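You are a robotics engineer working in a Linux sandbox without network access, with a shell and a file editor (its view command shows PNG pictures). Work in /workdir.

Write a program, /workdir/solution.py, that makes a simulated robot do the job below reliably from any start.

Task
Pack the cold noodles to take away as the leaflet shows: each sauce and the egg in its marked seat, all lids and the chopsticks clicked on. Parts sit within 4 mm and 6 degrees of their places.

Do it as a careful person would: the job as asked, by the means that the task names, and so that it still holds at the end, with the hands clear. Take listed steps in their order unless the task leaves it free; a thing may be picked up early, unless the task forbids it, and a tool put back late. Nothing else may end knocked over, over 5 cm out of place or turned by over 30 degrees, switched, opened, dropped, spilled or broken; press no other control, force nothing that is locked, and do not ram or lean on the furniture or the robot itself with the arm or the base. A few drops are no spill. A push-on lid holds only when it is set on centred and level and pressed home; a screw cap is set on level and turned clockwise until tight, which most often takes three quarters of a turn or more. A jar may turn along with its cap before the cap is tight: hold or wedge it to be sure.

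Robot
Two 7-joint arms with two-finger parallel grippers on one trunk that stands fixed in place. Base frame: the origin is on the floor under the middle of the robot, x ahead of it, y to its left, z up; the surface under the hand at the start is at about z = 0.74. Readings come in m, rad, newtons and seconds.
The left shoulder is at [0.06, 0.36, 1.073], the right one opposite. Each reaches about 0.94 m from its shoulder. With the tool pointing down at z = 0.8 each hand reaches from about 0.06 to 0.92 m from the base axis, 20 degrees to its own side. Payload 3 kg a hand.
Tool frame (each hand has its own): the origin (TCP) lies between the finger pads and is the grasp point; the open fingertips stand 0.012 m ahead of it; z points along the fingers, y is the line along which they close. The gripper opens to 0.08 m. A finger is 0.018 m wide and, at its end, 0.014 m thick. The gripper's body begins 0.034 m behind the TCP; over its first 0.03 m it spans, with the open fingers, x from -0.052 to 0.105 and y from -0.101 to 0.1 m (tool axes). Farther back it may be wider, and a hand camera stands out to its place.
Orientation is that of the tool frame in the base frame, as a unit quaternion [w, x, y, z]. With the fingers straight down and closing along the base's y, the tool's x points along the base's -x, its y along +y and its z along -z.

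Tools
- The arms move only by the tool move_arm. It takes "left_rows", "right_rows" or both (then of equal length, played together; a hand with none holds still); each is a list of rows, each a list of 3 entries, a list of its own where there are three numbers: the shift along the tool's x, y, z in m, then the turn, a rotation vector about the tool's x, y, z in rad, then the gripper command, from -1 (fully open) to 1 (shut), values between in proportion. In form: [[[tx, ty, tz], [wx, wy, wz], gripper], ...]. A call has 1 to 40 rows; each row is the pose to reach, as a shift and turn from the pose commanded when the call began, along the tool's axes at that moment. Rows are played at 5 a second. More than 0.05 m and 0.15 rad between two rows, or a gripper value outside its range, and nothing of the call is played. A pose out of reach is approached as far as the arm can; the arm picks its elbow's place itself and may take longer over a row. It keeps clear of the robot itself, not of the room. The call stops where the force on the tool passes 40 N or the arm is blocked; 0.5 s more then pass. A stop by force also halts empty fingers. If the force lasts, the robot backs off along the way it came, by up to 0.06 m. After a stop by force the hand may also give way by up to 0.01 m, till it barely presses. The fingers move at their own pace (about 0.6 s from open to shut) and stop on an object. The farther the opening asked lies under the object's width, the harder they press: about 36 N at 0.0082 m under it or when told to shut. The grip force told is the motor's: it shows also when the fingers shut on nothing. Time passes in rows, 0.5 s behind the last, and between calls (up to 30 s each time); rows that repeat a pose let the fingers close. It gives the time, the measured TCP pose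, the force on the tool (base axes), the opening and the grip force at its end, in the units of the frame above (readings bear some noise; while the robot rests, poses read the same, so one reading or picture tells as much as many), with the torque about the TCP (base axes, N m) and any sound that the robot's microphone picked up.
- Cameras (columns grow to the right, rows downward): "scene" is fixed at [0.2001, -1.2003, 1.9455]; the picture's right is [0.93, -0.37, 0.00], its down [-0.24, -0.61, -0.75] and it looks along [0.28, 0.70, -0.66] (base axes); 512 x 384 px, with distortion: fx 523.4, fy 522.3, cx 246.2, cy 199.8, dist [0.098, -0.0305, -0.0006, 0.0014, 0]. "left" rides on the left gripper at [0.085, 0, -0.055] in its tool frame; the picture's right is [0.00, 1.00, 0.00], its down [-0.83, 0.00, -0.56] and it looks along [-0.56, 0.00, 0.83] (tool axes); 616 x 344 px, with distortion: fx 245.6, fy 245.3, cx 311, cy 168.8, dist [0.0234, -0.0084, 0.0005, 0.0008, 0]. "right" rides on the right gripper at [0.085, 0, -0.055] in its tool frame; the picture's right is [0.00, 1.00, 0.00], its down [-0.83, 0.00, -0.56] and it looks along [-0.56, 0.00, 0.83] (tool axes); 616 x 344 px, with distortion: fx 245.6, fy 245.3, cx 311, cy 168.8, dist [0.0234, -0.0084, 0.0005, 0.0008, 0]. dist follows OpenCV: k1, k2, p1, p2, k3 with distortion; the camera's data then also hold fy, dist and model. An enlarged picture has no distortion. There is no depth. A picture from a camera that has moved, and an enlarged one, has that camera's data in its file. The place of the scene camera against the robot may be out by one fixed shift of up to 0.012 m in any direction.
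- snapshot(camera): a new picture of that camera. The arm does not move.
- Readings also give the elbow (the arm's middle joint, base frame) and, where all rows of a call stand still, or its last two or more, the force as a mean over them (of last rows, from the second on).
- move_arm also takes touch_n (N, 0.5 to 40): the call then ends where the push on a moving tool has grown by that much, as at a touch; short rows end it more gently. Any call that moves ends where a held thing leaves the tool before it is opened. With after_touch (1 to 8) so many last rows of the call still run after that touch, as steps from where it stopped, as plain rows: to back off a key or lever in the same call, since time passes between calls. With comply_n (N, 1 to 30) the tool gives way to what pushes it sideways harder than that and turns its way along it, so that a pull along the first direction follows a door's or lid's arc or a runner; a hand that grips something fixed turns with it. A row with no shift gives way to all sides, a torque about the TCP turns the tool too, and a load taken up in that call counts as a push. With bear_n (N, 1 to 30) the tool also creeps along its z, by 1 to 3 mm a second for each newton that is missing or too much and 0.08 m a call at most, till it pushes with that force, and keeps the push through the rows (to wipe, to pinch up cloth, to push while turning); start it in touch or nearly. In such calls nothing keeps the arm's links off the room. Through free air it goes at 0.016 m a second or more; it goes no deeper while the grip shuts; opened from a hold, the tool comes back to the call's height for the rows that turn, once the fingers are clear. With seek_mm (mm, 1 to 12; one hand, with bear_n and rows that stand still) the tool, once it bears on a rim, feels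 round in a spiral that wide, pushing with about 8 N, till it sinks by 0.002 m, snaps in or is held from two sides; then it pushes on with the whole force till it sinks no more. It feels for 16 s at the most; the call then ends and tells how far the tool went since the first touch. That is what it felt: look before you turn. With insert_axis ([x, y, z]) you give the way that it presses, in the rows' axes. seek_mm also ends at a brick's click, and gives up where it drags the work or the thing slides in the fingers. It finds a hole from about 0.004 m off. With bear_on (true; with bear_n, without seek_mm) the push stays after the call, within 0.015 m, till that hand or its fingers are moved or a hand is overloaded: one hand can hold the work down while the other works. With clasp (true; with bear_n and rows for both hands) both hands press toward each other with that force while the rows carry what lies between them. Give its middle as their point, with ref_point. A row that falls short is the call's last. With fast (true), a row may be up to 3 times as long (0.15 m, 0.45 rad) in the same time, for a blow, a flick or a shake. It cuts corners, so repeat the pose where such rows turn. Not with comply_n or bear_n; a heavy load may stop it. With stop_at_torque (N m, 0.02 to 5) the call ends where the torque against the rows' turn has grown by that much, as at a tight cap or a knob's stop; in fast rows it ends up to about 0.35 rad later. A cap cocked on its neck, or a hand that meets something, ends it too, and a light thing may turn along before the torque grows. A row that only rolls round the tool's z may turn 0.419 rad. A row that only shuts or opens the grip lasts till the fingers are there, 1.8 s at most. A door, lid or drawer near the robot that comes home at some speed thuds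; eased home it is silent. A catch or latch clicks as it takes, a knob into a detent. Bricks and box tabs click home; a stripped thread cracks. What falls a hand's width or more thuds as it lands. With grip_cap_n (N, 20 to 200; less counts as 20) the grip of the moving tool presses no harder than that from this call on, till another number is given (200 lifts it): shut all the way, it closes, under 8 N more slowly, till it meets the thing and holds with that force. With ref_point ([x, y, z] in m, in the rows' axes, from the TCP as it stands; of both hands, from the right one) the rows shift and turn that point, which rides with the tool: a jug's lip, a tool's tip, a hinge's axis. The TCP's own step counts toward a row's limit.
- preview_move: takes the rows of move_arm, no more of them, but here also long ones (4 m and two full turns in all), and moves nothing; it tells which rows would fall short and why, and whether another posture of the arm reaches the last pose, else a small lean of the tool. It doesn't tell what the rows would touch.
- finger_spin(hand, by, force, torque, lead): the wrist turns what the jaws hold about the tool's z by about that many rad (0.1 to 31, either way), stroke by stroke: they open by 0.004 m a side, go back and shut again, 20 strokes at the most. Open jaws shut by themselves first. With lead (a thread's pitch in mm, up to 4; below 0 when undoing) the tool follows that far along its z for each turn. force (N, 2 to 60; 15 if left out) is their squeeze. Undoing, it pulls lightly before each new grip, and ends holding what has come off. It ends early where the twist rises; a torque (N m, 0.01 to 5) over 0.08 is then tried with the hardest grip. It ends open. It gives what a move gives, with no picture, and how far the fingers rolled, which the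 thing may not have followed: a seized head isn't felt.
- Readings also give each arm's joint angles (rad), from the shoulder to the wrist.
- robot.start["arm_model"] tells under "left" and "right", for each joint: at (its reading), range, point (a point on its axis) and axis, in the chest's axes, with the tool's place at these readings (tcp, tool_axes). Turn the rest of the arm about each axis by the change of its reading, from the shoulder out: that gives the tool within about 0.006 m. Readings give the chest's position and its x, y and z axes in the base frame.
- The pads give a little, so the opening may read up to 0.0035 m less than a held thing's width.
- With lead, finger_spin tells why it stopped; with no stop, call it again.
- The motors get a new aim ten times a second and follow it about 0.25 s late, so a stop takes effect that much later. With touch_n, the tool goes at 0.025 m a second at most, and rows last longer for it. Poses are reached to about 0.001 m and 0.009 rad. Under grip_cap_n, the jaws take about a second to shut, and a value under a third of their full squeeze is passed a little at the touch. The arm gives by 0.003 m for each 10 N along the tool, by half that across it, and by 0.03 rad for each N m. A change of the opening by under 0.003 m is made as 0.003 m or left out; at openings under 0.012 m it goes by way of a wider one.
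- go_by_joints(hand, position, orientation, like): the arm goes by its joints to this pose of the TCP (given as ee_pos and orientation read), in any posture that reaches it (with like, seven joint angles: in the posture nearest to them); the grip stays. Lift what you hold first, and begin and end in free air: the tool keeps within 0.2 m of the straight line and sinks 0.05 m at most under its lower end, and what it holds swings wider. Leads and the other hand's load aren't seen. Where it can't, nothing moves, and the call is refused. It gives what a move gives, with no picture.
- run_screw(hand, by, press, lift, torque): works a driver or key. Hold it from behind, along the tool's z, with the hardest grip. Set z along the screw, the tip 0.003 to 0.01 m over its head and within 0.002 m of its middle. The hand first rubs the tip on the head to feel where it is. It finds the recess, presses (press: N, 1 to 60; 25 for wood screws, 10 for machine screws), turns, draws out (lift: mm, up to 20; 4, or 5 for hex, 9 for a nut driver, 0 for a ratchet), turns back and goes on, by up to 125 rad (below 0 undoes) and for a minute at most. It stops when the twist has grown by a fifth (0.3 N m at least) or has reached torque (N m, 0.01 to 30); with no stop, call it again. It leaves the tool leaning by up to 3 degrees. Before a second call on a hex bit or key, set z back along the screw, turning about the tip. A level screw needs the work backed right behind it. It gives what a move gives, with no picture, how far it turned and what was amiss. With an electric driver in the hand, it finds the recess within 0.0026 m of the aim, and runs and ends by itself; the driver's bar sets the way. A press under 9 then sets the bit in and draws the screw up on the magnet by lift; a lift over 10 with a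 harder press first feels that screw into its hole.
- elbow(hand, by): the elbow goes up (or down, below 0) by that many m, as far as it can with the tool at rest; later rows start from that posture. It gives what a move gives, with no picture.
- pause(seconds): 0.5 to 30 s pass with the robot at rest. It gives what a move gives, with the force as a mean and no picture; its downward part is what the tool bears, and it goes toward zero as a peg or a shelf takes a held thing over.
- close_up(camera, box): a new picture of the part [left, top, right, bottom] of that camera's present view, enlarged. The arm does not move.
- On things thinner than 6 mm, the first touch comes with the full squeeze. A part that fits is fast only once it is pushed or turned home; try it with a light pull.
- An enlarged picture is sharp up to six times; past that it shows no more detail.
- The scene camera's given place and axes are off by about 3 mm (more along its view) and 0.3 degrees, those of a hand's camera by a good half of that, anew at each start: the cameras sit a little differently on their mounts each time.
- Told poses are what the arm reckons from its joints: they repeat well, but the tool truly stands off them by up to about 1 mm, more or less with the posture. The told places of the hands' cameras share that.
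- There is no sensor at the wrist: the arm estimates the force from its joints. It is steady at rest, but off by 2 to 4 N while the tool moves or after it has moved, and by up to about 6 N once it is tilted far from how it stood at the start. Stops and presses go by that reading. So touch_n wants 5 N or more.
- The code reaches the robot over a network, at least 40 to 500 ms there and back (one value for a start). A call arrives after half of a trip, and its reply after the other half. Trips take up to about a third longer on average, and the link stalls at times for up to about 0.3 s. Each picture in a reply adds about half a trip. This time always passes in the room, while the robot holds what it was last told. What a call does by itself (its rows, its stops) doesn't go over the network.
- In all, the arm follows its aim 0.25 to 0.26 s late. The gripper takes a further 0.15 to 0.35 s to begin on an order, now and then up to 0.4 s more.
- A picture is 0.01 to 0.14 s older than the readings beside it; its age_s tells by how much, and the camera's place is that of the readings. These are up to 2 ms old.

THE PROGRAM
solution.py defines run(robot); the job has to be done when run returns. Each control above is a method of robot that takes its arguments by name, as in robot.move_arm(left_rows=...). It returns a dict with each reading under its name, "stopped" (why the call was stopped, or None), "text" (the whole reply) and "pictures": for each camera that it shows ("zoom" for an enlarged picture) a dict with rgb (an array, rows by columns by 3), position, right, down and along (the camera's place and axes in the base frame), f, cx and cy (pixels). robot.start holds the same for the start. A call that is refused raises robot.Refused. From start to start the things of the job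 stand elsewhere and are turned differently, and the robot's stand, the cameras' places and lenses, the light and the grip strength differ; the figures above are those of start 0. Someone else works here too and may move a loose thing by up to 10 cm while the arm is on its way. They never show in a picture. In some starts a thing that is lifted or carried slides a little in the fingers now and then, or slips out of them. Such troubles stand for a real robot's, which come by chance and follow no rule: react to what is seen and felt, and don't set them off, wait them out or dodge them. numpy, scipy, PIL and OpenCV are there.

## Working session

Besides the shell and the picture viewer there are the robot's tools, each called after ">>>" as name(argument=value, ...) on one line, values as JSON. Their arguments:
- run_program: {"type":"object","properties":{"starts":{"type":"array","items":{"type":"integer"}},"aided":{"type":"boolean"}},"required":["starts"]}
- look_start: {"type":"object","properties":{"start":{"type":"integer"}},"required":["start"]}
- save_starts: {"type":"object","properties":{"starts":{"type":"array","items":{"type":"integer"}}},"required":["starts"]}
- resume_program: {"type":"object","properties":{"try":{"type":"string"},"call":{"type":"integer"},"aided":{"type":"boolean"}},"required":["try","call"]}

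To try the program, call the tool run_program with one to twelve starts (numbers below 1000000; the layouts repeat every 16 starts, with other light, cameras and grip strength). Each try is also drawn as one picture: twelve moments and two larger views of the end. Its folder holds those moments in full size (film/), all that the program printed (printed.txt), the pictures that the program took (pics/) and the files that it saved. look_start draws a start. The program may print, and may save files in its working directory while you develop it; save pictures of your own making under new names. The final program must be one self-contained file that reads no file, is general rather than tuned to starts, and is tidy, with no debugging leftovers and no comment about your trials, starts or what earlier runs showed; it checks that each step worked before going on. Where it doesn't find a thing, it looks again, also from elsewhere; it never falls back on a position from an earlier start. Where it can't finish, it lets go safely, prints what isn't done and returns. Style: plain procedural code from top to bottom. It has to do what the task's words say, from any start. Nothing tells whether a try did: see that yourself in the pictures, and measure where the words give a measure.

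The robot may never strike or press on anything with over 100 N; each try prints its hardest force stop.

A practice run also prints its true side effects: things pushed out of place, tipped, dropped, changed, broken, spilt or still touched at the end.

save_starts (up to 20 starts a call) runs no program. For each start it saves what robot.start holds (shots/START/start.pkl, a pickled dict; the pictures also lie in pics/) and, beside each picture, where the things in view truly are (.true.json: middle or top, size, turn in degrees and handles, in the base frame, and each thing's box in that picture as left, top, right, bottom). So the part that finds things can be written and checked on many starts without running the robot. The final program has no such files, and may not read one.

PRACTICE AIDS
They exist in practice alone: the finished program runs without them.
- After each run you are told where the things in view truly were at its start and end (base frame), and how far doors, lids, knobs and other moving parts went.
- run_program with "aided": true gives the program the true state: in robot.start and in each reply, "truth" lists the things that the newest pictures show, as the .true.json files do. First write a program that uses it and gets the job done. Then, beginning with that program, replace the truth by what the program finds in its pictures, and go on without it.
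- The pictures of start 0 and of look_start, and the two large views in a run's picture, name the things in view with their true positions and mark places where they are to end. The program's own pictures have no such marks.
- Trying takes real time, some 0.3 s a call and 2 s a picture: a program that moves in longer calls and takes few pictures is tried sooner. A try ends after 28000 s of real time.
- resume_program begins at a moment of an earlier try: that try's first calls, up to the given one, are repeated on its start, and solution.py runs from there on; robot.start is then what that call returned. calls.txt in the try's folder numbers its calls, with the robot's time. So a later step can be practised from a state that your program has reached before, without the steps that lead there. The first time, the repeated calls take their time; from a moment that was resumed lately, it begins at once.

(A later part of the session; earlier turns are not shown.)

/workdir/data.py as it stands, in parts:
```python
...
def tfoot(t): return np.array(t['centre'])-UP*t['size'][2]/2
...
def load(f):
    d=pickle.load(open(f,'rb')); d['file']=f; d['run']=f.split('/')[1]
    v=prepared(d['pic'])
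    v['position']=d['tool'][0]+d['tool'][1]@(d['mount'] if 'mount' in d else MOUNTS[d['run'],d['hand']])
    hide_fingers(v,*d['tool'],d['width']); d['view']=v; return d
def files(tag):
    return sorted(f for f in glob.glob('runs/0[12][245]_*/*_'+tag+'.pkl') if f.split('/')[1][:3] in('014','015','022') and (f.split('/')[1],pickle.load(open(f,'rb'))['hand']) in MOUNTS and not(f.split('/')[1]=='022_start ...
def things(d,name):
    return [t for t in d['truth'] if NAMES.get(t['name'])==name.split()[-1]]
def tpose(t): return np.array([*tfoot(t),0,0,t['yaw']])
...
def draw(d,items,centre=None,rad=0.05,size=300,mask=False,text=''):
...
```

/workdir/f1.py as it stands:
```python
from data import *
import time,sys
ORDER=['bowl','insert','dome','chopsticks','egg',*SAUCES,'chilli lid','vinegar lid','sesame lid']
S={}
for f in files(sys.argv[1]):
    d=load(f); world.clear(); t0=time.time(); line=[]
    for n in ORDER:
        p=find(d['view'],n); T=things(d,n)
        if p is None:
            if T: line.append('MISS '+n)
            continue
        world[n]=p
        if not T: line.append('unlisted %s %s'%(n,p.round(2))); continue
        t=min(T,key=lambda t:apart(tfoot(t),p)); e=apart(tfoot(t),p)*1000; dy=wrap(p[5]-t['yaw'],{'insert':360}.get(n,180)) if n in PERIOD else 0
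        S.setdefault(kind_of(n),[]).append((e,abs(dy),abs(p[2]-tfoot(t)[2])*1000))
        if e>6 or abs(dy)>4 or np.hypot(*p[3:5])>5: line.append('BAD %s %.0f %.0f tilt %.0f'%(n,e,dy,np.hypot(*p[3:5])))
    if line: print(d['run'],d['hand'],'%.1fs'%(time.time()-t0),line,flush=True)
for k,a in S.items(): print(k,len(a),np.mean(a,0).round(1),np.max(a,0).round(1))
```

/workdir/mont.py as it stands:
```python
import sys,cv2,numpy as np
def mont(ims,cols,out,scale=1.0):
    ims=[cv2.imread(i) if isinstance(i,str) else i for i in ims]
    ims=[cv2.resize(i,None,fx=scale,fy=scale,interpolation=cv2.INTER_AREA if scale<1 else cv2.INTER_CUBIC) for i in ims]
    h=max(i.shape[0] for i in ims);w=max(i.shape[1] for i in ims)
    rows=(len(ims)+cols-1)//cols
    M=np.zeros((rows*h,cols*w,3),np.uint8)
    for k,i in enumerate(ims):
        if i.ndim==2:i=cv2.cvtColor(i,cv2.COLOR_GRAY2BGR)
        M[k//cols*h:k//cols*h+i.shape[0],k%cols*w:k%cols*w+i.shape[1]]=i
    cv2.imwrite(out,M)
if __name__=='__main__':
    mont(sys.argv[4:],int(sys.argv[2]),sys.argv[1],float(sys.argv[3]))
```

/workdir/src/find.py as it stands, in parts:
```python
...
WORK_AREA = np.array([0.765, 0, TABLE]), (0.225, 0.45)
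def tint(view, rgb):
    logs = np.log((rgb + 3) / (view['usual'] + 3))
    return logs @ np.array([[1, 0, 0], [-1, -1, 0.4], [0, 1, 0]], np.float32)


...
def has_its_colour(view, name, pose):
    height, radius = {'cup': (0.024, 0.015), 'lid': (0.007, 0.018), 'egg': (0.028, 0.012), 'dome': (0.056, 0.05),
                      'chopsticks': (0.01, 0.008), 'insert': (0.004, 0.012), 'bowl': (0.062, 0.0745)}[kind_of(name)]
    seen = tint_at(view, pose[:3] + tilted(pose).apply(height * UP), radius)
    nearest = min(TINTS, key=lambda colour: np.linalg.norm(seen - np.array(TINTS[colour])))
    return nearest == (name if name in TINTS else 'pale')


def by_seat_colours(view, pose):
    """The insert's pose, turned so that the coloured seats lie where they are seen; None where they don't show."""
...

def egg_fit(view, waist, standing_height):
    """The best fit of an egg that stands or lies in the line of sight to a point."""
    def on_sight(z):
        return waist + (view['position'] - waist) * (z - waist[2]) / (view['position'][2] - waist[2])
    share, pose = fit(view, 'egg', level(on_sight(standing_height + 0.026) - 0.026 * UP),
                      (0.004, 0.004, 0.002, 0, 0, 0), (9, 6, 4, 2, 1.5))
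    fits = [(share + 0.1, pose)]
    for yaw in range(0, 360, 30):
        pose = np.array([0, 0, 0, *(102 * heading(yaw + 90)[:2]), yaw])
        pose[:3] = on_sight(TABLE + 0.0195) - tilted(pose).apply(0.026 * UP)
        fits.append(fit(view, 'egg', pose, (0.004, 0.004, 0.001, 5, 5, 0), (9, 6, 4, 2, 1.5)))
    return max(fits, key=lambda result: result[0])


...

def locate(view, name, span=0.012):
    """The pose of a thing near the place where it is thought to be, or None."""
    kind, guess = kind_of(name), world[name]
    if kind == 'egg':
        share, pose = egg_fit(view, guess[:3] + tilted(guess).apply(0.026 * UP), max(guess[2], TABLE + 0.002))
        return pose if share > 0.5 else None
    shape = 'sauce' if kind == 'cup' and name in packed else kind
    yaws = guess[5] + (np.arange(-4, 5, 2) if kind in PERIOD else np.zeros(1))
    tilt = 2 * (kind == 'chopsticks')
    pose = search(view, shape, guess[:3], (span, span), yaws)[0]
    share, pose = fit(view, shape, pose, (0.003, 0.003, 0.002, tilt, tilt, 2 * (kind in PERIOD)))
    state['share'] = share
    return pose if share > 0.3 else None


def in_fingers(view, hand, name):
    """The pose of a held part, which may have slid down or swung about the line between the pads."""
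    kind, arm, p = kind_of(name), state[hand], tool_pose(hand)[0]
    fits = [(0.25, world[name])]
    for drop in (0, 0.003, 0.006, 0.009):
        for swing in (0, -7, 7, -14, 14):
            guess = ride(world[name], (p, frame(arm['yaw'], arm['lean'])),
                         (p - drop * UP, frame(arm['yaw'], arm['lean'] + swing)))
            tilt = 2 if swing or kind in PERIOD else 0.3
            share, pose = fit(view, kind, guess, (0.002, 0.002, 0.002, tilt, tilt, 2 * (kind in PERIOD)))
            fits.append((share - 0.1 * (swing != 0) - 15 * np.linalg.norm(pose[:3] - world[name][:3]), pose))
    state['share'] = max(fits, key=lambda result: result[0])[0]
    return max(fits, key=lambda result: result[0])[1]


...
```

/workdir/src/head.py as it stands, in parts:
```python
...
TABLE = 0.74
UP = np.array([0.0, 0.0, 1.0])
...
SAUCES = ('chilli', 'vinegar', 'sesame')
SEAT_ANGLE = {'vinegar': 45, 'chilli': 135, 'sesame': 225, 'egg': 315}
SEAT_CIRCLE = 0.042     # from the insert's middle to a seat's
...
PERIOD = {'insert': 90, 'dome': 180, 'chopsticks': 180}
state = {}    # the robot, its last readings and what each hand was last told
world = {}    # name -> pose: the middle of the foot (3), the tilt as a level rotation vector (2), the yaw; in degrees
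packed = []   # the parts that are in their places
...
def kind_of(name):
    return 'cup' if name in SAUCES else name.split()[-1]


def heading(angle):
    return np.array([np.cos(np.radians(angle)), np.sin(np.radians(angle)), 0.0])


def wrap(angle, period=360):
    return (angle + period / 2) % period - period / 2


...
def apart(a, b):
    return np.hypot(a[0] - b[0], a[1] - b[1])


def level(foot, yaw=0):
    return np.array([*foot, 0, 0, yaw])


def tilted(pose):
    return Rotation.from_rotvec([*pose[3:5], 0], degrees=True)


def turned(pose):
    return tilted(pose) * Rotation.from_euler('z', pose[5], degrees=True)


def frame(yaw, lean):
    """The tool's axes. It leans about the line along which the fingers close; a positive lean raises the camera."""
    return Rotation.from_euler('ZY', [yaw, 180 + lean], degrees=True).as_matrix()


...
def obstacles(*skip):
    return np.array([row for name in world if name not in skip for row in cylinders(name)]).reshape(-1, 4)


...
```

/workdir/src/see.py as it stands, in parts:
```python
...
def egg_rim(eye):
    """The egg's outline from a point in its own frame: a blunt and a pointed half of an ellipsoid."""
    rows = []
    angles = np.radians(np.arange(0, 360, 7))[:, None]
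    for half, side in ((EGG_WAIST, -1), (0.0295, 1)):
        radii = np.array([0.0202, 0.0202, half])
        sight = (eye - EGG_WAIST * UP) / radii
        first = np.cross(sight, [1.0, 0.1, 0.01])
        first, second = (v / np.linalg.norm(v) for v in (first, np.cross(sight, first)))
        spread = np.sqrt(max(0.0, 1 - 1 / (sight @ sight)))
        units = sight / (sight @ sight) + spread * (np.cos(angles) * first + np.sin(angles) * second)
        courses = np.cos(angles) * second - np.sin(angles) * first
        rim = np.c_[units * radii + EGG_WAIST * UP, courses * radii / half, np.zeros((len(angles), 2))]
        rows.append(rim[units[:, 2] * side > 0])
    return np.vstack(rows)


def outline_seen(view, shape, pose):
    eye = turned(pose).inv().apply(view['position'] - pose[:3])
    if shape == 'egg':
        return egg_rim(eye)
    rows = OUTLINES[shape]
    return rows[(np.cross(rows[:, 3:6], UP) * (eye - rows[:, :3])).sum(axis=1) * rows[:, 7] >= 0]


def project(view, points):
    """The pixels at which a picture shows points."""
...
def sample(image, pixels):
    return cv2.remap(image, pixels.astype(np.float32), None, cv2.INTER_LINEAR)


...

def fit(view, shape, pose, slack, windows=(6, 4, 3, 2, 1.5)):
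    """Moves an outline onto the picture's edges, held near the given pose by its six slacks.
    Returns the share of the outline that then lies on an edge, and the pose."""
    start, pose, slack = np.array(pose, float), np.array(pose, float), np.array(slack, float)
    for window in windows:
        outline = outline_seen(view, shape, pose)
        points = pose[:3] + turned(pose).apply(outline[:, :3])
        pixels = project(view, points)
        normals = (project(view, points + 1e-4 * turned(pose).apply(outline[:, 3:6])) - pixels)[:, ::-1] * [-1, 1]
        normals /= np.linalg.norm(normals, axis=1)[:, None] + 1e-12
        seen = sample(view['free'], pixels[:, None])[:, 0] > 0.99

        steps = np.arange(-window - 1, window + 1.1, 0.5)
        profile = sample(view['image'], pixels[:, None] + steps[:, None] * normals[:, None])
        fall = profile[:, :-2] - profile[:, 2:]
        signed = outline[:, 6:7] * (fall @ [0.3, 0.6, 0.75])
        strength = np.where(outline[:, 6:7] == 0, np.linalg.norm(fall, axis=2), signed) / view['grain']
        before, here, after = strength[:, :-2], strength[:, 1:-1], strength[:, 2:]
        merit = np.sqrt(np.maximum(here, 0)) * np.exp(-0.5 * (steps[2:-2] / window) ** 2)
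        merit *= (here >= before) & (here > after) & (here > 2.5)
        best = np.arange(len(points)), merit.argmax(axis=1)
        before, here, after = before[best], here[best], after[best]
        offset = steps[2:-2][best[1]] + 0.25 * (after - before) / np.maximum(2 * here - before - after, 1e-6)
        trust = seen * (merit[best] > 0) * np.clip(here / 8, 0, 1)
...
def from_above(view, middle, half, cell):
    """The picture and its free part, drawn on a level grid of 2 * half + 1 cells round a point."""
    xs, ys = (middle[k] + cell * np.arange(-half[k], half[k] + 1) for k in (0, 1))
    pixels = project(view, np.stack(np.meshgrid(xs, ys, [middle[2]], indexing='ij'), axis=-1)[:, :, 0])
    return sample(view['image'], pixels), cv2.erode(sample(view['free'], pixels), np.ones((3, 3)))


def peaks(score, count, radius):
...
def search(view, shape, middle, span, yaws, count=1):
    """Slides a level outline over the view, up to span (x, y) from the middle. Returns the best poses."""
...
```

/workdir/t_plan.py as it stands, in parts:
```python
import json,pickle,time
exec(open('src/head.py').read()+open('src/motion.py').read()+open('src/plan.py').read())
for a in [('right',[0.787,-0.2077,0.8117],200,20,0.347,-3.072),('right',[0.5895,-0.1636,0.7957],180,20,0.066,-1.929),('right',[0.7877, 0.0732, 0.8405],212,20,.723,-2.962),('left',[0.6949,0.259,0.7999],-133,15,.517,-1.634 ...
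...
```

```bash
cd /workdir; python - <<'E'
s=open('src/find.py').read()
old=s[s.index("def egg_fit("):s.index("def locate(")]
new='''def egg_fit(view, middle, standing_height):
    """The best fit of an egg that stands or lies in the line of sight to a point."""
    def on_sight(z):
        return middle + (view['position'] - middle) * (z - middle[2]) / (view['position'][2] - middle[2])
    share, pose = fit(view, 'egg', level(on_sight(standing_height + 0.026) - 0.026 * UP),
                      (0.004, 0.004, 0.002, 0, 0, 0), (9, 6, 4, 2, 1.5))
    fits = [(share + 0.1, pose)]
    if apart(pose, world.get('stand', pose)) > 0.01:
        for yaw in range(0, 360, 30):
            pose = np.array([0, 0, 0, *(102 * heading(yaw + 90)[:2]), yaw])
            pose[:3] = on_sight(TABLE + 0.0195) - tilted(pose).apply(0.026 * UP)
            fits.append(fit(view, 'egg', pose, (0.004, 0.004, 0.001, 5, 5, 0), (9, 6, 4, 2, 1.5)))
    return max(fits, key=lambda result: result[0])


def egg_blobs(view):
    """The egg-sized patches that are somewhat redder than the table round them."""
    cell, middle = 0.002, WORK_AREA[0] + 0.028 * UP
    half = (np.array(WORK_AREA[1]) / cell).astype(int)
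    plan, shown = from_above(view, middle, half, cell)
    red, blue, _ = np.moveaxis(tint(view, plan), 2, 0)
    brown = shown * np.clip(red, 0, 0.2) * (red < 0.4) * (blue < 0.08)
    score = cv2.GaussianBlur(brown, (0, 0), 0.009 / cell) - cv2.GaussianBlur(brown, (0, 0), 0.025 / cell)
    return [middle + cell * np.array([i - half[0], j - half[1], 0])
            for i, j in peaks(score, 4, 0.03 / cell) if score[i, j] > 0.06]


def candidates(view, kind):
    """Fits at the most likely places of the whole work area, as (share, pose), for things in full view."""
    shape = {'cup': 'sauce', 'lid': 'disc'}.get(kind, kind)
    if kind == 'egg':
        fits = [egg_fit(view, middle, TABLE + 0.004) for middle in egg_blobs(view)]
    else:
        yaws = np.arange(0, PERIOD[kind], 4 if kind == 'chopsticks' else 6) if kind in PERIOD else [0]
        rise = 0.008 * (kind == 'chopsticks')
        fits = [fit(view, shape, pose, (0.004, 0.004, rise, 0, 0, 3 * (kind in PERIOD)))
                for pose in search(view, shape, WORK_AREA[0] + rise * UP, WORK_AREA[1], yaws, 4 if shape == kind else 20)]
    return [(share, pose) for share, pose in fits if in_view(view, shape, pose) > 0.85]


def find(views, name):
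    """Where the views show a thing on the table, or None."""
    kind = kind_of(name)
    others = obstacles(name, *(packed if name == 'bowl' else [SUPPORTS.get(name)]))
    for view in views:
        if kind not in view:
            view[kind] = candidates(view, kind)
    for share, pose, view in sorted(((*result, view) for view in views for result in view[kind]),
                                    key=lambda result: -result[0]):
        taken = (np.hypot(*(others[:, :2] - pose[:2]).T) < others[:, 2]).any()
        if share > (0.25 if name == 'dome' else 0.5) and not taken and (name == 'bowl' or has_its_colour(view, name, pose)):
            pose = by_seat_colours(view, pose) if name == 'insert' else pose
            if pose is not None:
                return pose
    return None


'''
s=s.replace(old,new)
open('src/find.py','w').write(s)
s=open('src/see.py').read()
s=s.replace('''def fit(view''','''def in_view(view, shape, pose):
    """The share of an outline that lies in the free part of a view."""
    points = pose[:3] + turned(pose).apply(outline_seen(view, shape, pose)[:, :3])
    return sample(view['free'], project(view, points)[:, None]).mean()


def fit(view''')
open('src/see.py','w').write(s)
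s=open('src/head.py').read()
s=s.replace("SEAT_ANGLE = {","SUPPORTS = {'egg': 'stand', 'chopsticks': 'rest'}\nSEAT_ANGLE = {")
open('src/head.py','w').write(s)
s=open('f1.py').read()
s=s.replace("find(d['view'],n)","find([d['view']],n)").replace("if T: line.append('MISS '+n)","if T: line.append('MISS '+n+' %.2f'%in_view(d['view'],kind_of(n),tpose(T[0]))+(str([round(float(c[0]),2) for c in d['view']['dome']]) if n=='dome' else ''))")
open('f1.py','w').write(s)
E
python f1.py survey0 > v/s0.txt & python f1.py survey1 > v/s1.txt; wait; cat v/s0.txt; cat v/s1.txt
```

```text
014_start3 left 4.6s ['MISS bowl 0.67', 'MISS dome 0.74[]', 'BAD egg 9 0 tilt 0', 'MISS sesame lid 1.00']
014_start3 right 4.3s ['MISS insert 0.81', 'BAD dome 8 0 tilt 0', 'MISS egg 0.00', 'MISS chilli 0.60']
015_start1 left 3.4s ['MISS bowl 0.82']
015_start12 left 3.3s ['MISS bowl 0.79']
015_start2 left 3.3s ['MISS bowl 0.69', 'MISS dome 1.00[]']
015_start2 right 5.5s ['MISS bowl 0.80', 'BAD dome 6 1 tilt 0', 'BAD egg 7 0 tilt 0']
015_start4 left 5.1s ['MISS bowl 0.67']
015_start4 right 3.5s ['MISS bowl 0.79', 'BAD egg 6 0 tilt 0']
015_start5 right 4.0s ['BAD dome 2 -4 tilt 0']
015_start8 left 3.9s ['MISS bowl 0.75']
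022_start10 left 4.0s ['MISS bowl 0.75']
022_start11 left 3.5s ['BAD egg 7 0 tilt 0']
022_start13 left 3.1s ['MISS bowl 0.63']
022_start13 right 3.2s ['MISS bowl 0.80']
022_start14 right 3.2s ['BAD dome 1 -5 tilt 0']
022_start15 left 3.1s ['MISS bowl 0.74']
022_start16 right 3.1s ['MISS dome 1.00[0.19, 0.22, 0.34, 0.21]', 'BAD egg 6 0 tilt 0']
022_start19 left 3.3s ['MISS bowl 0.65', 'BAD egg 141 0 tilt 0']
022_start19 right 3.2s ['MISS bowl 0.77', 'BAD egg 140 0 tilt 0']
022_start6 right 3.5s ['MISS egg 0.75']
022_start7 left 3.7s ['MISS bowl 0.67', 'BAD egg 6 0 tilt 0']
022_start7 right 3.4s ['MISS bowl 0.79']
022_start9 left 3.4s ['MISS bowl 0.80']
insert 33 [1.8 0.3 0. ] [3.4 0.9 0. ]
chopsticks 34 [1.1 0.3 1.8] [2.6 0.7 3.4]
egg 32 [13.5  0.   0.7] [140.8   0.    1. ]
cup 101 [1.6 0.  0. ] [4.7 0.  0. ]
lid 101 [1.6 0.  0.5] [5.3 0.  0.5]
bowl 17 [2.1 0.  0. ] [4.2 0.  0. ]
dome 31 [2.7 1.4 0. ] [8.1 5.1 0. ]
014_start3 left 4.7s ['MISS insert 0.80', 'MISS chopsticks 0.73', 'BAD chilli 492 0 tilt 0', 'MISS vinegar 0.00', 'MISS sesame lid 1.00']
014_start3 right 4.6s ['MISS insert 0.18', 'MISS dome 0.18[0.16, 0.2, 0.21, 0.14]', 'BAD chopsticks 16 0 tilt 0', 'MISS vinegar lid 0.68', 'MISS sesame lid 0.68']
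015_start1 left 4.5s ['MISS insert 0.68', 'MISS chopsticks 0.52', 'BAD chilli 474 0 tilt 0', 'MISS vinegar 0.00', 'MISS sesame 1.00', 'MISS sesame lid 1.00']
015_start1 right 3.9s ['MISS insert 0.38', 'MISS dome 0.12[0.21, 0.24, 0.27, 0.2]', 'MISS vinegar lid 0.16', 'MISS sesame lid 0.16']
015_start12 left 3.6s ['MISS insert 0.84', 'BAD chopsticks 17 1 tilt 0', 'MISS egg 0.67', 'BAD vinegar 467 0 tilt 0', 'MISS sesame 1.00', 'MISS sesame lid 1.00']
015_start12 right 4.1s ['MISS bowl 0.83', 'MISS insert 0.18', 'MISS dome 0.04[0.19, 0.18]', 'MISS sesame lid 1.00']
015_start2 left 4.4s ['MISS insert 0.81', 'BAD chopsticks 399 -2 tilt 0', 'MISS egg 0.60', 'MISS vinegar 0.00', 'MISS vinegar lid 1.00', 'MISS sesame lid 1.00']
015_start2 right 5.6s ['MISS insert 0.22', 'MISS dome 0.08[0.25, 0.22, 0.17, 0.2]', 'BAD chopsticks 26 0 tilt 0', 'MISS vinegar lid 0.71', 'MISS sesame lid 0.71']
015_start4 left 6.8s ['MISS insert 0.70', 'MISS chopsticks 0.69', 'MISS egg 0.59', 'MISS vinegar 0.00', 'MISS sesame 1.00', 'MISS sesame lid 1.00']
015_start4 right 5.1s ['MISS insert 0.25', 'MISS dome 0.00[0.25, 0.21, 0.21, 0.2]', 'MISS chilli 0.81', 'MISS vinegar lid 0.46', 'MISS sesame lid 0.46']
015_start5 left 3.8s ['MISS insert 0.78', 'MISS chopsticks 0.66', 'BAD chilli 485 0 tilt 0', 'MISS vinegar 0.00', 'MISS sesame 1.00', 'MISS vinegar lid 0.96', 'MISS sesame lid 0.96']
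015_start5 right 4.4s ['MISS insert 0.25', 'MISS dome 0.14[0.16, 0.21, 0.24, 0.18]', 'MISS chilli lid 0.19', 'MISS vinegar lid 0.19', 'MISS sesame lid 0.19']
015_start8 left 3.5s ['MISS insert 0.81', 'MISS chopsticks 0.62', 'BAD vinegar 493 0 tilt 0', 'MISS sesame 1.00', 'MISS sesame lid 1.00']
015_start8 right 3.6s ['MISS insert 0.20', 'MISS dome 0.00[0.2, 0.17, 0.25, 0.18]', 'MISS chilli 1.00', 'MISS vinegar lid 0.40', 'MISS sesame lid 0.40']
022_start10 left 3.8s ['BAD chopsticks 16 -0 tilt 0', 'MISS chilli 1.00', 'MISS vinegar 0.14', 'MISS sesame lid 1.00']
022_start10 right 3.6s ['MISS insert 0.06', 'MISS dome 0.00[0.21, 0.21, 0.18, 0.21]', 'BAD chopsticks 10 -0 tilt 0', 'MISS vinegar lid 1.00', 'MISS sesame lid 1.00']
022_start11 left 3.5s ['MISS insert 0.68', 'MISS chopsticks 0.56', 'MISS chilli 1.00', 'BAD vinegar 581 0 tilt 0', 'MISS sesame 1.00', 'BAD vinegar lid 105 0 tilt 0', 'MISS sesame lid 1.00']
022_start11 right 3.6s ['MISS insert 0.33', 'MISS dome 0.06[0.22, 0.19, 0.22, 0.17]', 'MISS vinegar lid 0.31', 'MISS sesame lid 0.31']
022_start13 left 3.4s ['MISS insert 0.64', 'BAD chopsticks 6 -0 tilt 0', 'BAD vinegar 548 0 tilt 0', 'MISS sesame 1.00', 'MISS sesame lid 1.00']
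022_start13 right 3.5s ['MISS insert 0.34', 'MISS dome 0.23[0.18, 0.21, 0.21, 0.18]', 'MISS chilli 1.00', 'BAD vinegar lid 101 0 tilt 0', 'MISS sesame lid 0.65']
022_start14 left 3.4s ['MISS insert 0.73', 'MISS chopsticks 0.59', 'BAD vinegar 496 0 tilt 0', 'MISS sesame 1.00', 'MISS sesame lid 1.00']
022_start14 right 3.6s ['MISS insert 0.32', 'MISS dome 0.09[0.2, 0.23, 0.22, 0.25]', 'MISS vinegar lid 0.47', 'MISS sesame lid 0.47']
022_start15 left 3.4s ['MISS insert 0.61', 'BAD chopsticks 16 0 tilt 0', 'MISS egg 0.78', 'MISS chilli 0.70', 'BAD vinegar 556 0 tilt 0', 'MISS sesame 1.00', 'MISS sesame lid 1.00']
022_start15 right 3.5s ['MISS insert 0.35', 'MISS dome 0.11[0.19, 0.19, 0.21, 0.18]', 'BAD chopsticks 12 0 tilt 0', 'MISS sesame lid 1.00']
022_start16 left 3.3s ['MISS chopsticks 0.62', 'MISS chilli 0.19', 'MISS vinegar 0.00', 'MISS sesame 1.00', 'MISS sesame lid 1.00']
022_start16 right 3.2s ['MISS insert 0.26', 'MISS dome 0.00[0.17, 0.17, 0.21, 0.17]', 'MISS chopsticks 0.96', 'MISS vinegar lid 0.48', 'MISS sesame lid 0.48']
022_start19 left 3.5s ['MISS insert 0.80', 'MISS chopsticks 0.75', 'BAD chilli 492 0 tilt 0', 'MISS vinegar 0.00', 'MISS sesame lid 1.00']
022_start19 right 3.6s ['MISS insert 0.21', 'MISS dome 0.19[0.25, 0.23, 0.28, 0.22]', 'BAD chopsticks 18 0 tilt 0', 'MISS chilli lid 0.70', 'MISS vinegar lid 0.70', 'MISS sesame lid 0.70']
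022_start6 left 3.4s ['MISS insert 0.79', 'MISS chopsticks 0.64', 'BAD vinegar 548 0 tilt 0', 'MISS sesame 1.00', 'BAD sesame lid 153 0 tilt 0']
022_start6 right 3.5s ['MISS insert 0.22', 'MISS dome 0.14[0.23, 0.26, 0.19, 0.19]', 'MISS chilli 1.00', 'BAD vinegar lid 131 0 tilt 0', 'MISS sesame lid 0.28']
022_start7 left 3.5s ['MISS insert 0.82', 'MISS chopsticks 0.61', 'MISS vinegar 0.00', 'MISS sesame 1.00', 'BAD vinegar lid 136 0 tilt 0', 'MISS sesame lid 1.00']
022_start7 right 3.3s ['MISS insert 0.10', 'MISS dome 0.18[0.21, 0.22, 0.22, 0.19]', 'MISS vinegar lid 0.39', 'MISS sesame lid 0.39']
022_start9 left 3.3s ['MISS insert 0.83', 'MISS chopsticks 0.65', 'BAD chilli 508 0 tilt 0', 'BAD vinegar 524 0 tilt 0', 'MISS sesame 1.00', 'BAD sesame lid 84 0 tilt 0']
022_start9 right 3.2s ['MISS insert 0.14', 'MISS dome 0.00[0.21, 0.21, 0.24, 0.2]', 'BAD chopsticks 6 -0 tilt 0', 'MISS vinegar lid 0.55', 'MISS sesame lid 0.55']
bowl 33 [1.4 0.  0. ] [3.3 0.  0. ]
dome 17 [1.1 0.9 0. ] [2.  3.3 0. ]
egg 30 [2.6 0.  0.5] [4.8 0.  1.2]
cup 72 [93.7  0.   0. ] [581.1   0.    0. ]
lid 53 [14.7  0.   0.5] [153.4   0.    0.5]
chopsticks 21 [27.1  0.5  5.5] [398.9   1.5  16.2]
insert 2 [1.4 0.4 0. ] [1.4 0.5 0. ]
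```

```bash
cd /workdir; cat > f2.py <<'E'
from data import *
import sys,time
rng=np.random.default_rng(0)
def conv(d):
    world.clear(); packed.clear()
    for n,(f,y) in d['world'].items():
        world['chopsticks' if n=='pack' else n]=level(f,y)
def tool_pose(h): return CUR['tool']
def report(tag,E):
    E=np.array(E,float)
    print(tag,len(E),'share min/med',np.round(np.percentile(E[:,0],[0,10,50]),2),'mean',E[:,1:].mean(0).round(1),'sd',E[:,1:].std(0).round(1),'max',np.abs(E[:,1:]).max(0).round(1),flush=True)
def err(d,p,t,n):
    R=frame(d['arm']['yaw'],0); e=R.T@(p[:3]-tfoot(t))*1000
    return [state['share'],*e,np.hypot(*p[3:5])-t['tilt'],wrap(p[5]-t['yaw'],PERIOD[n]) if n in PERIOD else 0]
mode=sys.argv[1]
for n in sys.argv[2:]:
    E=[]; tag={'chopsticks':'pack','lid':'*lid','cup':'[cvs][hie][ins]*[ire]'}.get(n,n)
    for f in files(mode+'_'+tag):
        d=CUR=load(f); conv(d); name=d['tag'].split('_')[1]; name={'pack':'chopsticks'}.get(name,name)
        if name not in world or kind_of(name)!=n: continue
        T=things(d,name)
        if not T: continue
        t=min(T,key=lambda t:np.linalg.norm(tfoot(t)-world[name][:3]))
        if mode in('hover','near','put'):
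            if mode=='put': packed.append(name)
            if apart(tfoot(t),world[name])>0.02:
                p=locate(d['view'],name); print('  moved',f,apart(tfoot(t),world[name]).round(3),p,state.get('share')); continue
            world[name]=tpose(t)+np.r_[rng.uniform(-.006,.006,2),0,0,0,rng.uniform(-3,3)]
            state['share']=0; p=locate(d['view'],name)
            if p is None: print('  none',f,state['share']); continue
        else:
            state[d['hand']]=d['arm']
            p=in_fingers(d['view'],d['hand'],name)
        e=err(d,p,t,n); E.append(e)
        if np.hypot(e[1],e[2])>3 or abs(e[4])>4 or abs(e[3])>4: print('  big',f,np.round(e,2),t['tilt'])
    report(mode+' '+n,E)
E
grep -n "LIDS" old/head.py; (python f2.py hover insert cup lid egg dome chopsticks; python f2.py put insert cup lid egg dome chopsticks) > v/s0.txt 2>&1 & (python f2.py near insert cup lid egg dome chopsticks;python f2.py held insert cup lid egg dome chopsticks) > v/s1.txt 2>&1; wait; cat v/s0.txt v/s1.txt
```

```text
12:LIDS = ('lid 1', 'lid 2', 'lid 3')
  moved runs/015_start2/005_hover_insert.pkl 0.048 None 0.056338028169014086
  moved runs/015_start2/006_hover_insert.pkl 0.03 None 0.10230179028132992
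  moved runs/022_start6/005_hover_insert.pkl 0.069 [  0.64260036   0.28137388   0.7397954    0.           0.         -79.91095761] 0.4071246819338422
  moved runs/022_start7/005_hover_insert.pkl 0.057 None 0.0773067331670823
hover insert 17 share min/med [0.93 0.95 0.95] mean [ 0.5 -0.1 -0.1  0.  -0.1] sd [0.6 0.6 0.3 0.  0.3] max [1.3 1.3 1.1 0.  0.9]
  moved runs/022_start14/009_hover_chilli.pkl 0.052 None 0.0761904761904762
  moved runs/022_start14/010_hover_chilli.pkl 0.048 None 0.07692307692307693
  moved runs/022_start15/017_hover_sesame.pkl 0.052 None 0.01904761904761905
  moved runs/022_start15/018_hover_sesame.pkl 0.033 None 0.10576923076923077
hover cup 52 share min/med [0.58 0.7  0.75] mean [ 0.2  0.1 -0.3  0.   0. ] sd [0.6 0.4 0.4 0.  0. ] max [1.7 1.1 1.1 0.  0. ]
Traceback (most recent call last):
  File "/workdir/f2.py", line 36, in <module>
    report(mode+' '+n,E)
    ~~~~~~^^^^^^^^^^^^^^
  File "/workdir/f2.py", line 11, in report
    print(tag,len(E),'share min/med',np.round(np.percentile(E[:,0],[0,10,50]),2),'mean',E[:,1:].mean(0).round(1),'sd',E[:,1:].std(0).round(1),'max',np.abs(E[:,1:]).max(0).round(1),flush=True)
                                                            ~^^^^^
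IndexError: too many indices for array: array is 1-dimensional, but 2 were indexed
put insert 17 share min/med [0.92 0.92 0.94] mean [ 0.5  0.1  0.1  0.  -0.1] sd [0.6 0.5 0.5 0.  0.2] max [1.6 1.1 1.1 0.  0.5]
put cup 51 share min/med [0.65 0.7  0.81] mean [ 0.5  0.  -0.   0.   0. ] sd [0.6 0.5 0.3 0.  0. ] max [1.5 1.2 0.8 0.  0. ]
Traceback (most recent call last):
  File "/workdir/f2.py", line 36, in <module>
    report(mode+' '+n,E)
    ~~~~~~^^^^^^^^^^^^^^
  File "/workdir/f2.py", line 11, in report
    print(tag,len(E),'share min/med',np.round(np.percentile(E[:,0],[0,10,50]),2),'mean',E[:,1:].mean(0).round(1),'sd',E[:,1:].std(0).round(1),'max',np.abs(E[:,1:]).max(0).round(1),flush=True)
                                                            ~^^^^^
IndexError: too many indices for array: array is 1-dimensional, but 2 were indexed
near insert 10 share min/med [0.93 0.94 0.95] mean [ 0.5 -0.2  0.   0.  -0. ] sd [0.5 0.7 0.3 0.  0.3] max [1.1 1.1 0.5 0.  0.5]
near cup 30 share min/med [0.57 0.65 0.73] mean [ 0.1  0.1 -0.2  0.   0. ] sd [0.6 0.5 0.4 0.  0. ] max [1.3 1.3 0.9 0.  0. ]
Traceback (most recent call last):
  File "/workdir/f2.py", line 36, in <module>
    report(mode+' '+n,E)
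    ~~~~~~^^^^^^^^^^^^^^
  File "/workdir/f2.py", line 11, in report
    print(tag,len(E),'share min/med',np.round(np.percentile(E[:,0],[0,10,50]),2),'mean',E[:,1:].mean(0).round(1),'sd',E[:,1:].std(0).round(1),'max',np.abs(E[:,1:]).max(0).round(1),flush=True)
                                                            ~^^^^^
IndexError: too many indices for array: array is 1-dimensional, but 2 were indexed
Traceback (most recent call last):
  File "/workdir/f2.py", line 33, in <module>
    p=in_fingers(d['view'],d['hand'],name)
  File "<string>", line 423, in in_fingers
NameError: name 'tool_pose' is not defined
```

```bash
cd /workdir; sed -i "s/'lid':'\*lid'/'lid':'lid?'/; s/^def tool_pose(h): return CUR\['tool'\]/import data; data.tool_pose=lambda h: CUR['tool']/" f2.py; sed -i "s/world\['chopsticks' if n=='pack' else n\]=level(f,y)/world[NEW.get(n,n)]=level(f,y)/; s/name={'pack':'chopsticks'}.get(name,name)/name=NEW.get(name,name)/; s/^rng=/NEW={'pack':'chopsticks','lid 1':'chilli lid','lid 2':'vinegar lid','lid 3':'sesame lid'}\nrng=/" f2.py
(python f2.py hover lid egg dome chopsticks; python f2.py put lid egg dome chopsticks) > v/s0.txt 2>&1 & (python f2.py near lid egg dome chopsticks;python f2.py held insert cup lid egg dome chopsticks) > v/s1.txt 2>&1; wait; cat v/s0.txt v/s1.txt
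```

```text
  moved runs/015_start12/017_hover_lid1.pkl 0.068 None 0.0
hover lid 50 share min/med [0.57 0.7  0.77] mean [-0.  -0.1  0.4  0.   0. ] sd [0.7 0.5 0.3 0.  0. ] max [2.  1.6 1.  0.  0. ]
  big runs/015_start1/029_hover_egg.pkl [ 0.    3.18  0.14 -0.99  0.    0.  ] 0
  big runs/015_start5/029_hover_egg.pkl [ 0.    3.52  0.51 -0.43  0.    0.  ] 0
  none runs/015_start5/031_hover_egg.pkl 0
  none runs/015_start8/029_hover_egg.pkl 0
  none runs/022_start10/036_hover_egg.pkl 0
  big runs/022_start11/036_hover_egg.pkl [ 0.    3.42 -0.54 -0.94  0.    0.  ] 0
  none runs/022_start19/036_hover_egg.pkl 0
  none runs/022_start6/037_hover_egg.pkl 0
hover egg 13 share min/med [0. 0. 0.] mean [ 2.2 -0.1 -0.4  0.   0. ] sd [0.9 0.5 0.4 0.  0. ] max [3.5 1.5 1.  0.  0. ]
  moved runs/014_start3/031_hover_dome.pkl 0.054 None 0.0790273556231003
hover dome 15 share min/med [0.34 0.4  0.52] mean [ 0.5 -0.1 -0.1  0.   0.5] sd [0.6 0.4 0.4 0.  1.2] max [1.5 0.8 1.3 0.  2.8]
hover chopsticks 10 share min/med [0.92 0.92 0.96] mean [ 1.  -0.1 -0.2  0.3  0. ] sd [0.6 0.4 0.2 0.2 0.3] max [1.5 0.8 0.5 0.6 0.5]
  big runs/022_start11/029_put_lid2.pkl [ 0.33  3.55 -0.18  0.12  0.    0.  ] 0
put lid 49 share min/med [0.33 0.57 0.74] mean [ 0.4 -0.   0.7  0.   0. ] sd [0.7 0.5 0.3 0.  0. ] max [3.6 1.4 1.4 0.  0. ]
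  none runs/015_start2/033_put_egg.pkl 0
  none runs/015_start5/033_put_egg.pkl 0
  none runs/022_start10/039_put_egg.pkl 0
  big runs/022_start11/039_put_egg.pkl [ 0.    4.97 -1.2  -0.7   0.    0.  ] 0
  none runs/022_start13/039_put_egg.pkl 0
  none runs/022_start14/041_put_egg.pkl 0
  big runs/022_start15/041_put_egg.pkl [0.   3.72 1.03 0.45 0.   0.  ] 0
  big runs/022_start6/040_put_egg.pkl [ 0.    4.23 -0.98 -0.19  0.    0.  ] 0
put egg 11 share min/med [0. 0. 0.] mean [ 1.9  0.2 -0.2  0.   0. ] sd [1.7 0.8 0.6 0.  0. ] max [5.  1.3 1.4 0.  0. ]
put dome 15 share min/med [0.36 0.38 0.42] mean [ 0.2 -0.1  0.7  0.  -0.4] sd [0.7 0.7 0.7 0.  1.3] max [1.8 1.8 2.1 0.  3.1]
  big runs/014_start3/038_put_pack.pkl [ 0.84 -5.58 -0.15 -0.07 -6.9  -0.23] 7
  big runs/015_start1/041_put_pack.pkl [ 0.73 -4.09 -0.27 -0.18 -6.82  0.32] 7
  big runs/015_start12/040_put_pack.pkl [ 0.77 -3.58 -0.05 -0.11 -6.65 -0.42] 7
  big runs/015_start2/041_put_pack.pkl [ 0.8  -4.52  0.87 -0.16 -6.71 -0.48] 7
  big runs/015_start4/041_put_pack.pkl [ 0.7  -5.48  0.13 -0.14 -6.92  0.17] 7
  big runs/015_start8/039_put_pack.pkl [ 0.78 -3.59  0.56 -0.43 -6.76  0.41] 7
  big runs/022_start9/049_put_pack.pkl [ 0.75 -7.34 -0.9   0.18 -6.8   0.47] 7
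put chopsticks 9 share min/med [0.51 0.66 0.77] mean [-3.5  0.1 -0.1 -5.2  0.1] sd [2.8 0.5 0.2 3.  0.4] max [7.3 0.9 0.4 6.9 0.5]
near lid 29 share min/med [0.71 0.78 0.89] mean [-0.1 -0.1  0.4  0.   0. ] sd [0.6 0.6 0.3 0.  0. ] max [1.8 1.3 1.  0.  0. ]
  big runs/022_start10/037_near_egg.pkl [ 0.    8.49 -0.17 -0.31  0.    0.  ] 0
  none runs/022_start11/037_near_egg.pkl 0
  none runs/022_start13/037_near_egg.pkl 0
  big runs/022_start19/037_near_egg.pkl [ 0.    8.04 -3.1   0.01  0.    0.  ] 0
near egg 7 share min/med [0. 0. 0.] mean [ 3.2 -0.5  0.   0.   0. ] sd [3.3 1.1 0.6 0.  0. ] max [8.5 3.1 1.  0.  0. ]
near dome 9 share min/med [0.45 0.45 0.52] mean [ 0.6  0.1 -0.2  0.  -0. ] sd [0.6 0.5 0.4 0.  1.4] max [1.7 0.7 0.8 0.  2.5]
  big runs/022_start19/047_near_pack.pkl [ 0.96 -6.59 -0.42  0.05  0.16  0.11] 0
near chopsticks 3 share min/med [0.94 0.94 0.95] mean [-2.1 -0.3 -0.1  0.2 -0. ] sd [3.2 0.3 0.2 0.1 0.2] max [6.6 0.6 0.5 0.3 0.3]
held insert 17 share min/med [0.84 0.85 0.88] mean [ 0.3  0.  -0.1  0.3 -0.1] sd [0.6 0.5 0.5 0.1 0.2] max [1.3 1.1 1.  0.5 0.5]
  big runs/015_start4/015_held_sesame.pkl [   0.25  -37.63 -202.26 -100.2     0.      0.  ] 0
  big runs/022_start7/016_held_vinegar.pkl [ 0.33 -3.34  0.58  0.82  7.    0.  ] 0
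  big runs/022_start9/015_held_vinegar.pkl [ 0.52 -1.75  0.62 -0.49  7.34  0.  ] 0
held cup 52 share min/med [0.25 0.45 0.63] mean [-0.6 -3.8 -2.4  0.1  0. ] sd [ 5.2 27.8 13.7  1.5  0. ] max [ 37.6 202.3 100.2   7.3   0. ]
  big runs/014_start3/021_held_lid2.pkl [ 0.38 -0.37  0.43  7.05 -1.    0.  ] 1
held lid 50 share min/med [0.38 0.58 0.7 ] mean [-0.1 -0.1  0.7 -0.2  0. ] sd [0.6 0.6 1.1 0.5 0. ] max [2.3 1.6 7.  3.  0. ]
  big runs/014_start3/027_held_egg.pkl [   0.25 -231.45   39.9  -101.72    0.      0.  ] 0
  big runs/015_start1/030_held_egg.pkl [ 0.66  4.14 -0.13  0.49  7.05  0.  ] 0
  big runs/015_start5/030_held_egg.pkl [   0.25 -106.95 -118.47 -113.5  -102.      0.  ] 102
  big runs/015_start5/032_held_egg.pkl [   0.25    0.27   -0.09    0.31 -102.      0.  ] 102
  big runs/015_start8/030_held_egg.pkl [ 0.61  2.39 -0.02  0.69  7.28  0.  ] 0
  big runs/022_start13/038_held_egg.pkl [ 0.75  3.56 -0.02  0.25  6.92  0.  ] 0
  big runs/022_start7/039_held_egg.pkl [ 0.55  3.39  0.6  -0.65  6.91  0.  ] 0
  big runs/022_start9/038_held_egg.pkl [ 0.86  2.87 -0.06  0.08  7.36  0.  ] 0
held egg 18 share min/med [0.25 0.25 0.75] mean [-17.5  -4.6 -12.1  -9.5   0. ] sd [57.5 29.1 33.8 32.9  0. ] max [231.5 118.5 113.5 102.    0. ]
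held dome 15 share min/med [0.35 0.4  0.47] mean [-0.  -0.1  0.3  0.9 -0.1] sd [0.5 0.6 0.6 0.5 0.5] max [1.2 1.3 1.7 1.7 1.4]
  big runs/015_start1/038_held_pack.pkl [   0.26  -46.46 -171.4  -124.02    0.18  -27.24] 0
  big runs/015_start4/040_held_pack.pkl [ 0.79 -1.25  0.29  4.15  1.65  0.68] 0
  big runs/022_start7/049_held_pack.pkl [ 0.77 -0.02  0.08  6.87  0.01  0.04] 0
held chopsticks 10 share min/med [0.26 0.69 0.78] mean [ -5.2 -17.1  -9.6   0.5  -2.6] sd [13.8 51.4 38.2  0.5  8.2] max [ 46.5 171.4 124.    1.6  27.2]
```

```bash
cd /workdir; cat > g2.py <<'E'
from data import *
ims=[]
for f in files('hover_egg')[:12]+files('near_egg')[:6]+files('put_egg')[:6]+files('held_egg')[2:10]:
    d=load(f); T=things(d,'egg')
    if not T or T[0]['tilt']>20: continue
    t=T[0]; p=tpose(t); sh,q=fit(d['view'],'egg',p,(0.004,0.004,0.002,0,0,0),(9,6,4,2,1.5))
    ims.append(draw(d,[('egg',p,(0,255,0)),('egg',q,(255,0,0))],np.array(t['centre']),0.045,220,mask=True,text='%.2f'%sh))
mont(ims,7,'v/a.png')
E
python g2.py
```

```text
(no output)
```

View /workdir/v/a.png

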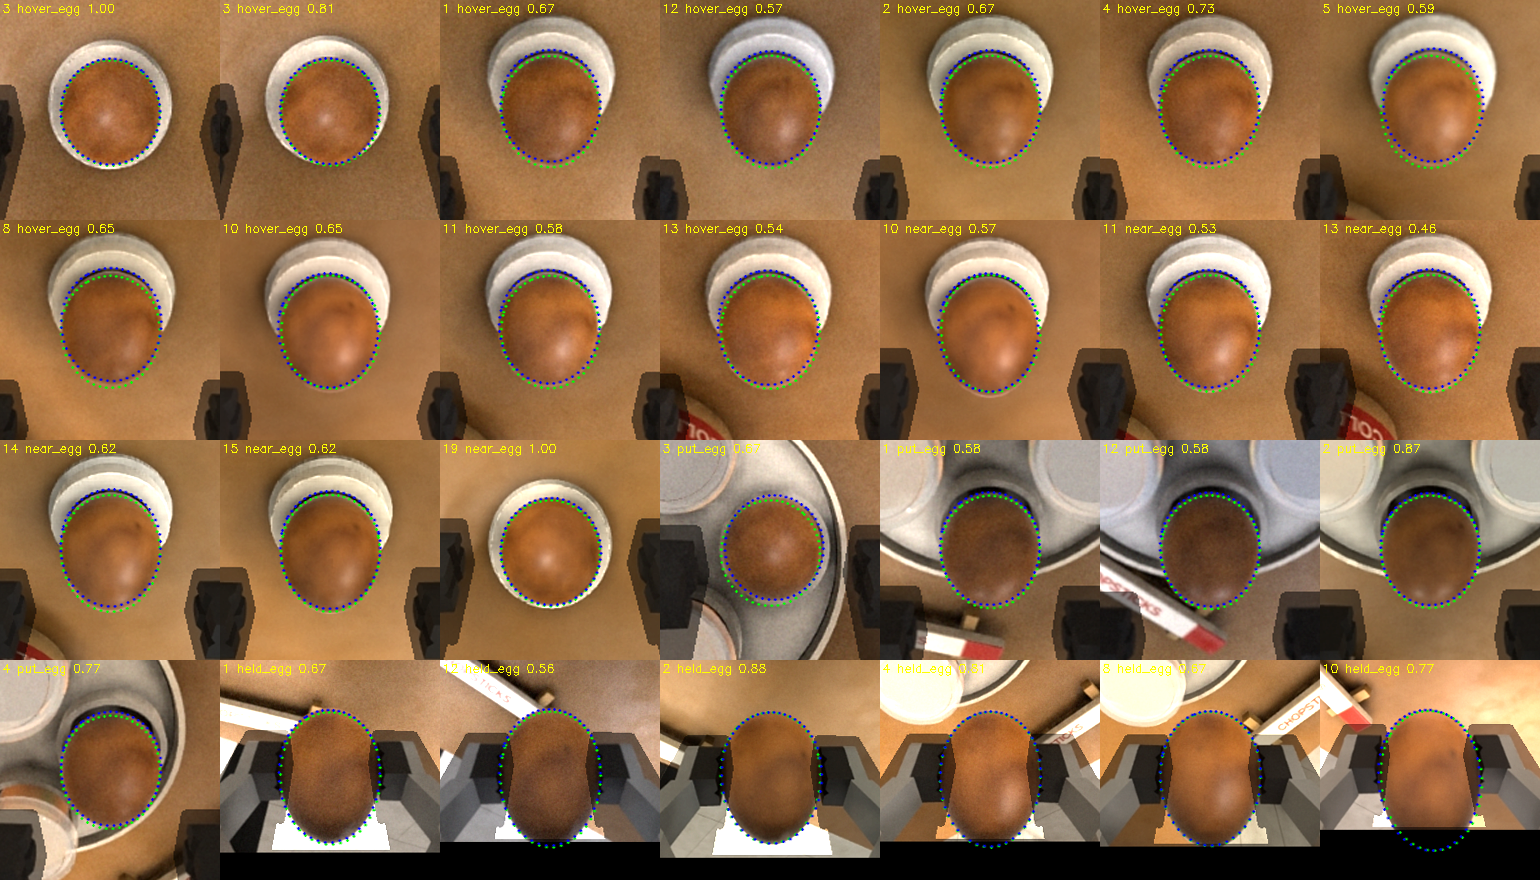

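```bash
cd /workdir; python - <<'E'
s=open('src/see.py').read()
s=s.replace("courses * radii / half, np.zeros((len(angles), 2))]","courses * radii / half, np.tile([1, 0], (len(angles), 1))]")
s=s.replace("(fall @ [0.3, 0.6, 0.75])","(fall @ ([2, -2, 0] if shape == 'egg' else [0.3, 0.6, 0.75]))")
open('src/see.py','w').write(s)
s=open('src/find.py').read()
old=s[s.index("def egg_fit("):s.index("def egg_blobs(")]
new='''def egg_fit(view, middle, standing_height):
    """The best fit of an egg that stands or lies near the line of sight to a point."""
    def on_sight(z):
        return middle + (view['position'] - middle) * (z - middle[2]) / (view['position'][2] - middle[2])
    foot = on_sight(standing_height + 0.026) - 0.026 * UP
    fits = [fit(view, 'egg', level(foot + [x, y, 0]), (0.004, 0.004, 0.002, 0, 0, 0), (9, 6, 4, 2, 1.5))
            for x in (-0.006, 0, 0.006) for y in (-0.006, 0, 0.006)]
    if apart(foot, world.get('stand', foot)) > 0.015 and standing_height < TABLE + 0.03:
        for yaw in range(0, 360, 30):
            pose = np.array([0, 0, 0, *(102 * heading(yaw + 90)[:2]), yaw])
            pose[:3] = on_sight(TABLE + 0.0195) - tilted(pose).apply(0.026 * UP)
            fits.append(fit(view, 'egg', pose, (0.004, 0.004, 0.001, 5, 5, 0), (9, 6, 4, 2, 1.5)))
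    return max(fits, key=lambda result: result[0])


'''
s=s.replace(old,new)
s=s.replace("        return pose if share > 0.5 else None\n    shape","        state['share'] = share\n        return pose if share > 0.3 else None\n    shape")
s=s.replace("for swing in (0, -7, 7, -14, 14):","for swing in (0, -7, 7, -14, 14) if kind in PERIOD else [0]:").replace("tilt = 2 if swing or kind in PERIOD else 0.3","tilt = 2 if kind in PERIOD else 0.3")
open('src/find.py','w').write(s)
E
python g2.py; for m in hover near put held; do python f2.py $m egg; done;  python f1.py survey0 | grep egg
```

```text
  big runs/015_start5/031_hover_egg.pkl [  0.62  -4.57 -26.22 -33.07  -3.09   0.  ] 102
hover egg 18 share min/med [0.58 0.66 0.88] mean [ 0.5 -1.6 -2.3 -0.2  0. ] sd [1.4 6.  7.5 0.7 0. ] max [ 4.6 26.2 33.1  3.1  0. ]
near egg 9 share min/med [0.63 0.63 0.75] mean [ 0.7 -0.2 -0.7  0.   0. ] sd [0.6 0.4 0.4 0.  0. ] max [1.4 0.9 1.3 0.  0. ]
  none runs/015_start5/033_put_egg.pkl 0.21621621621621623
put egg 15 share min/med [0.67 0.69 0.94] mean [ 1.1 -0.2 -0.8  0.   0. ] sd [0.6 0.5 0.4 0.  0. ] max [2.  1.2 1.4 0.  0. ]
  big runs/014_start3/027_held_egg.pkl [   0.25 -231.45   39.9  -101.72    0.      0.  ] 0
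  big runs/015_start5/030_held_egg.pkl [   0.25 -106.95 -118.47 -113.5  -102.      0.  ] 102
  big runs/015_start5/032_held_egg.pkl [   0.25    0.27   -0.09    0.31 -102.      0.  ] 102
held egg 18 share min/med [0.25 0.25 0.32] mean [-18.3  -4.6 -11.6 -11.5   0. ] sd [57.2 29.1 34.  32.   0. ] max [231.5 118.5 113.5 102.    0. ]
014_start3 left 3.6s ['MISS bowl 0.67', 'MISS dome 0.74[]', 'MISS egg 1.00', 'MISS sesame lid 1.00']
014_start3 right 3.8s ['MISS insert 0.81', 'BAD dome 8 0 tilt 0', 'MISS egg 0.00', 'MISS chilli 0.60']
022_start10 left 3.2s ['MISS bowl 0.75', 'MISS egg 1.00']
022_start14 left 3.0s ['MISS egg 1.00']
022_start16 left 3.0s ['MISS egg 1.00']
022_start16 right 3.1s ['MISS dome 1.00[0.19, 0.22, 0.34, 0.21]', 'MISS egg 1.00']
022_start19 right 3.4s ['MISS bowl 0.77', 'MISS egg 0.00']
022_start6 left 3.1s ['MISS egg 1.00']
022_start6 right 3.1s ['MISS egg 0.75']
022_start7 left 3.1s ['MISS bowl 0.67', 'MISS egg 1.00']
egg 24 [2.3 0.  0.2] [5.  0.  0.5]
```

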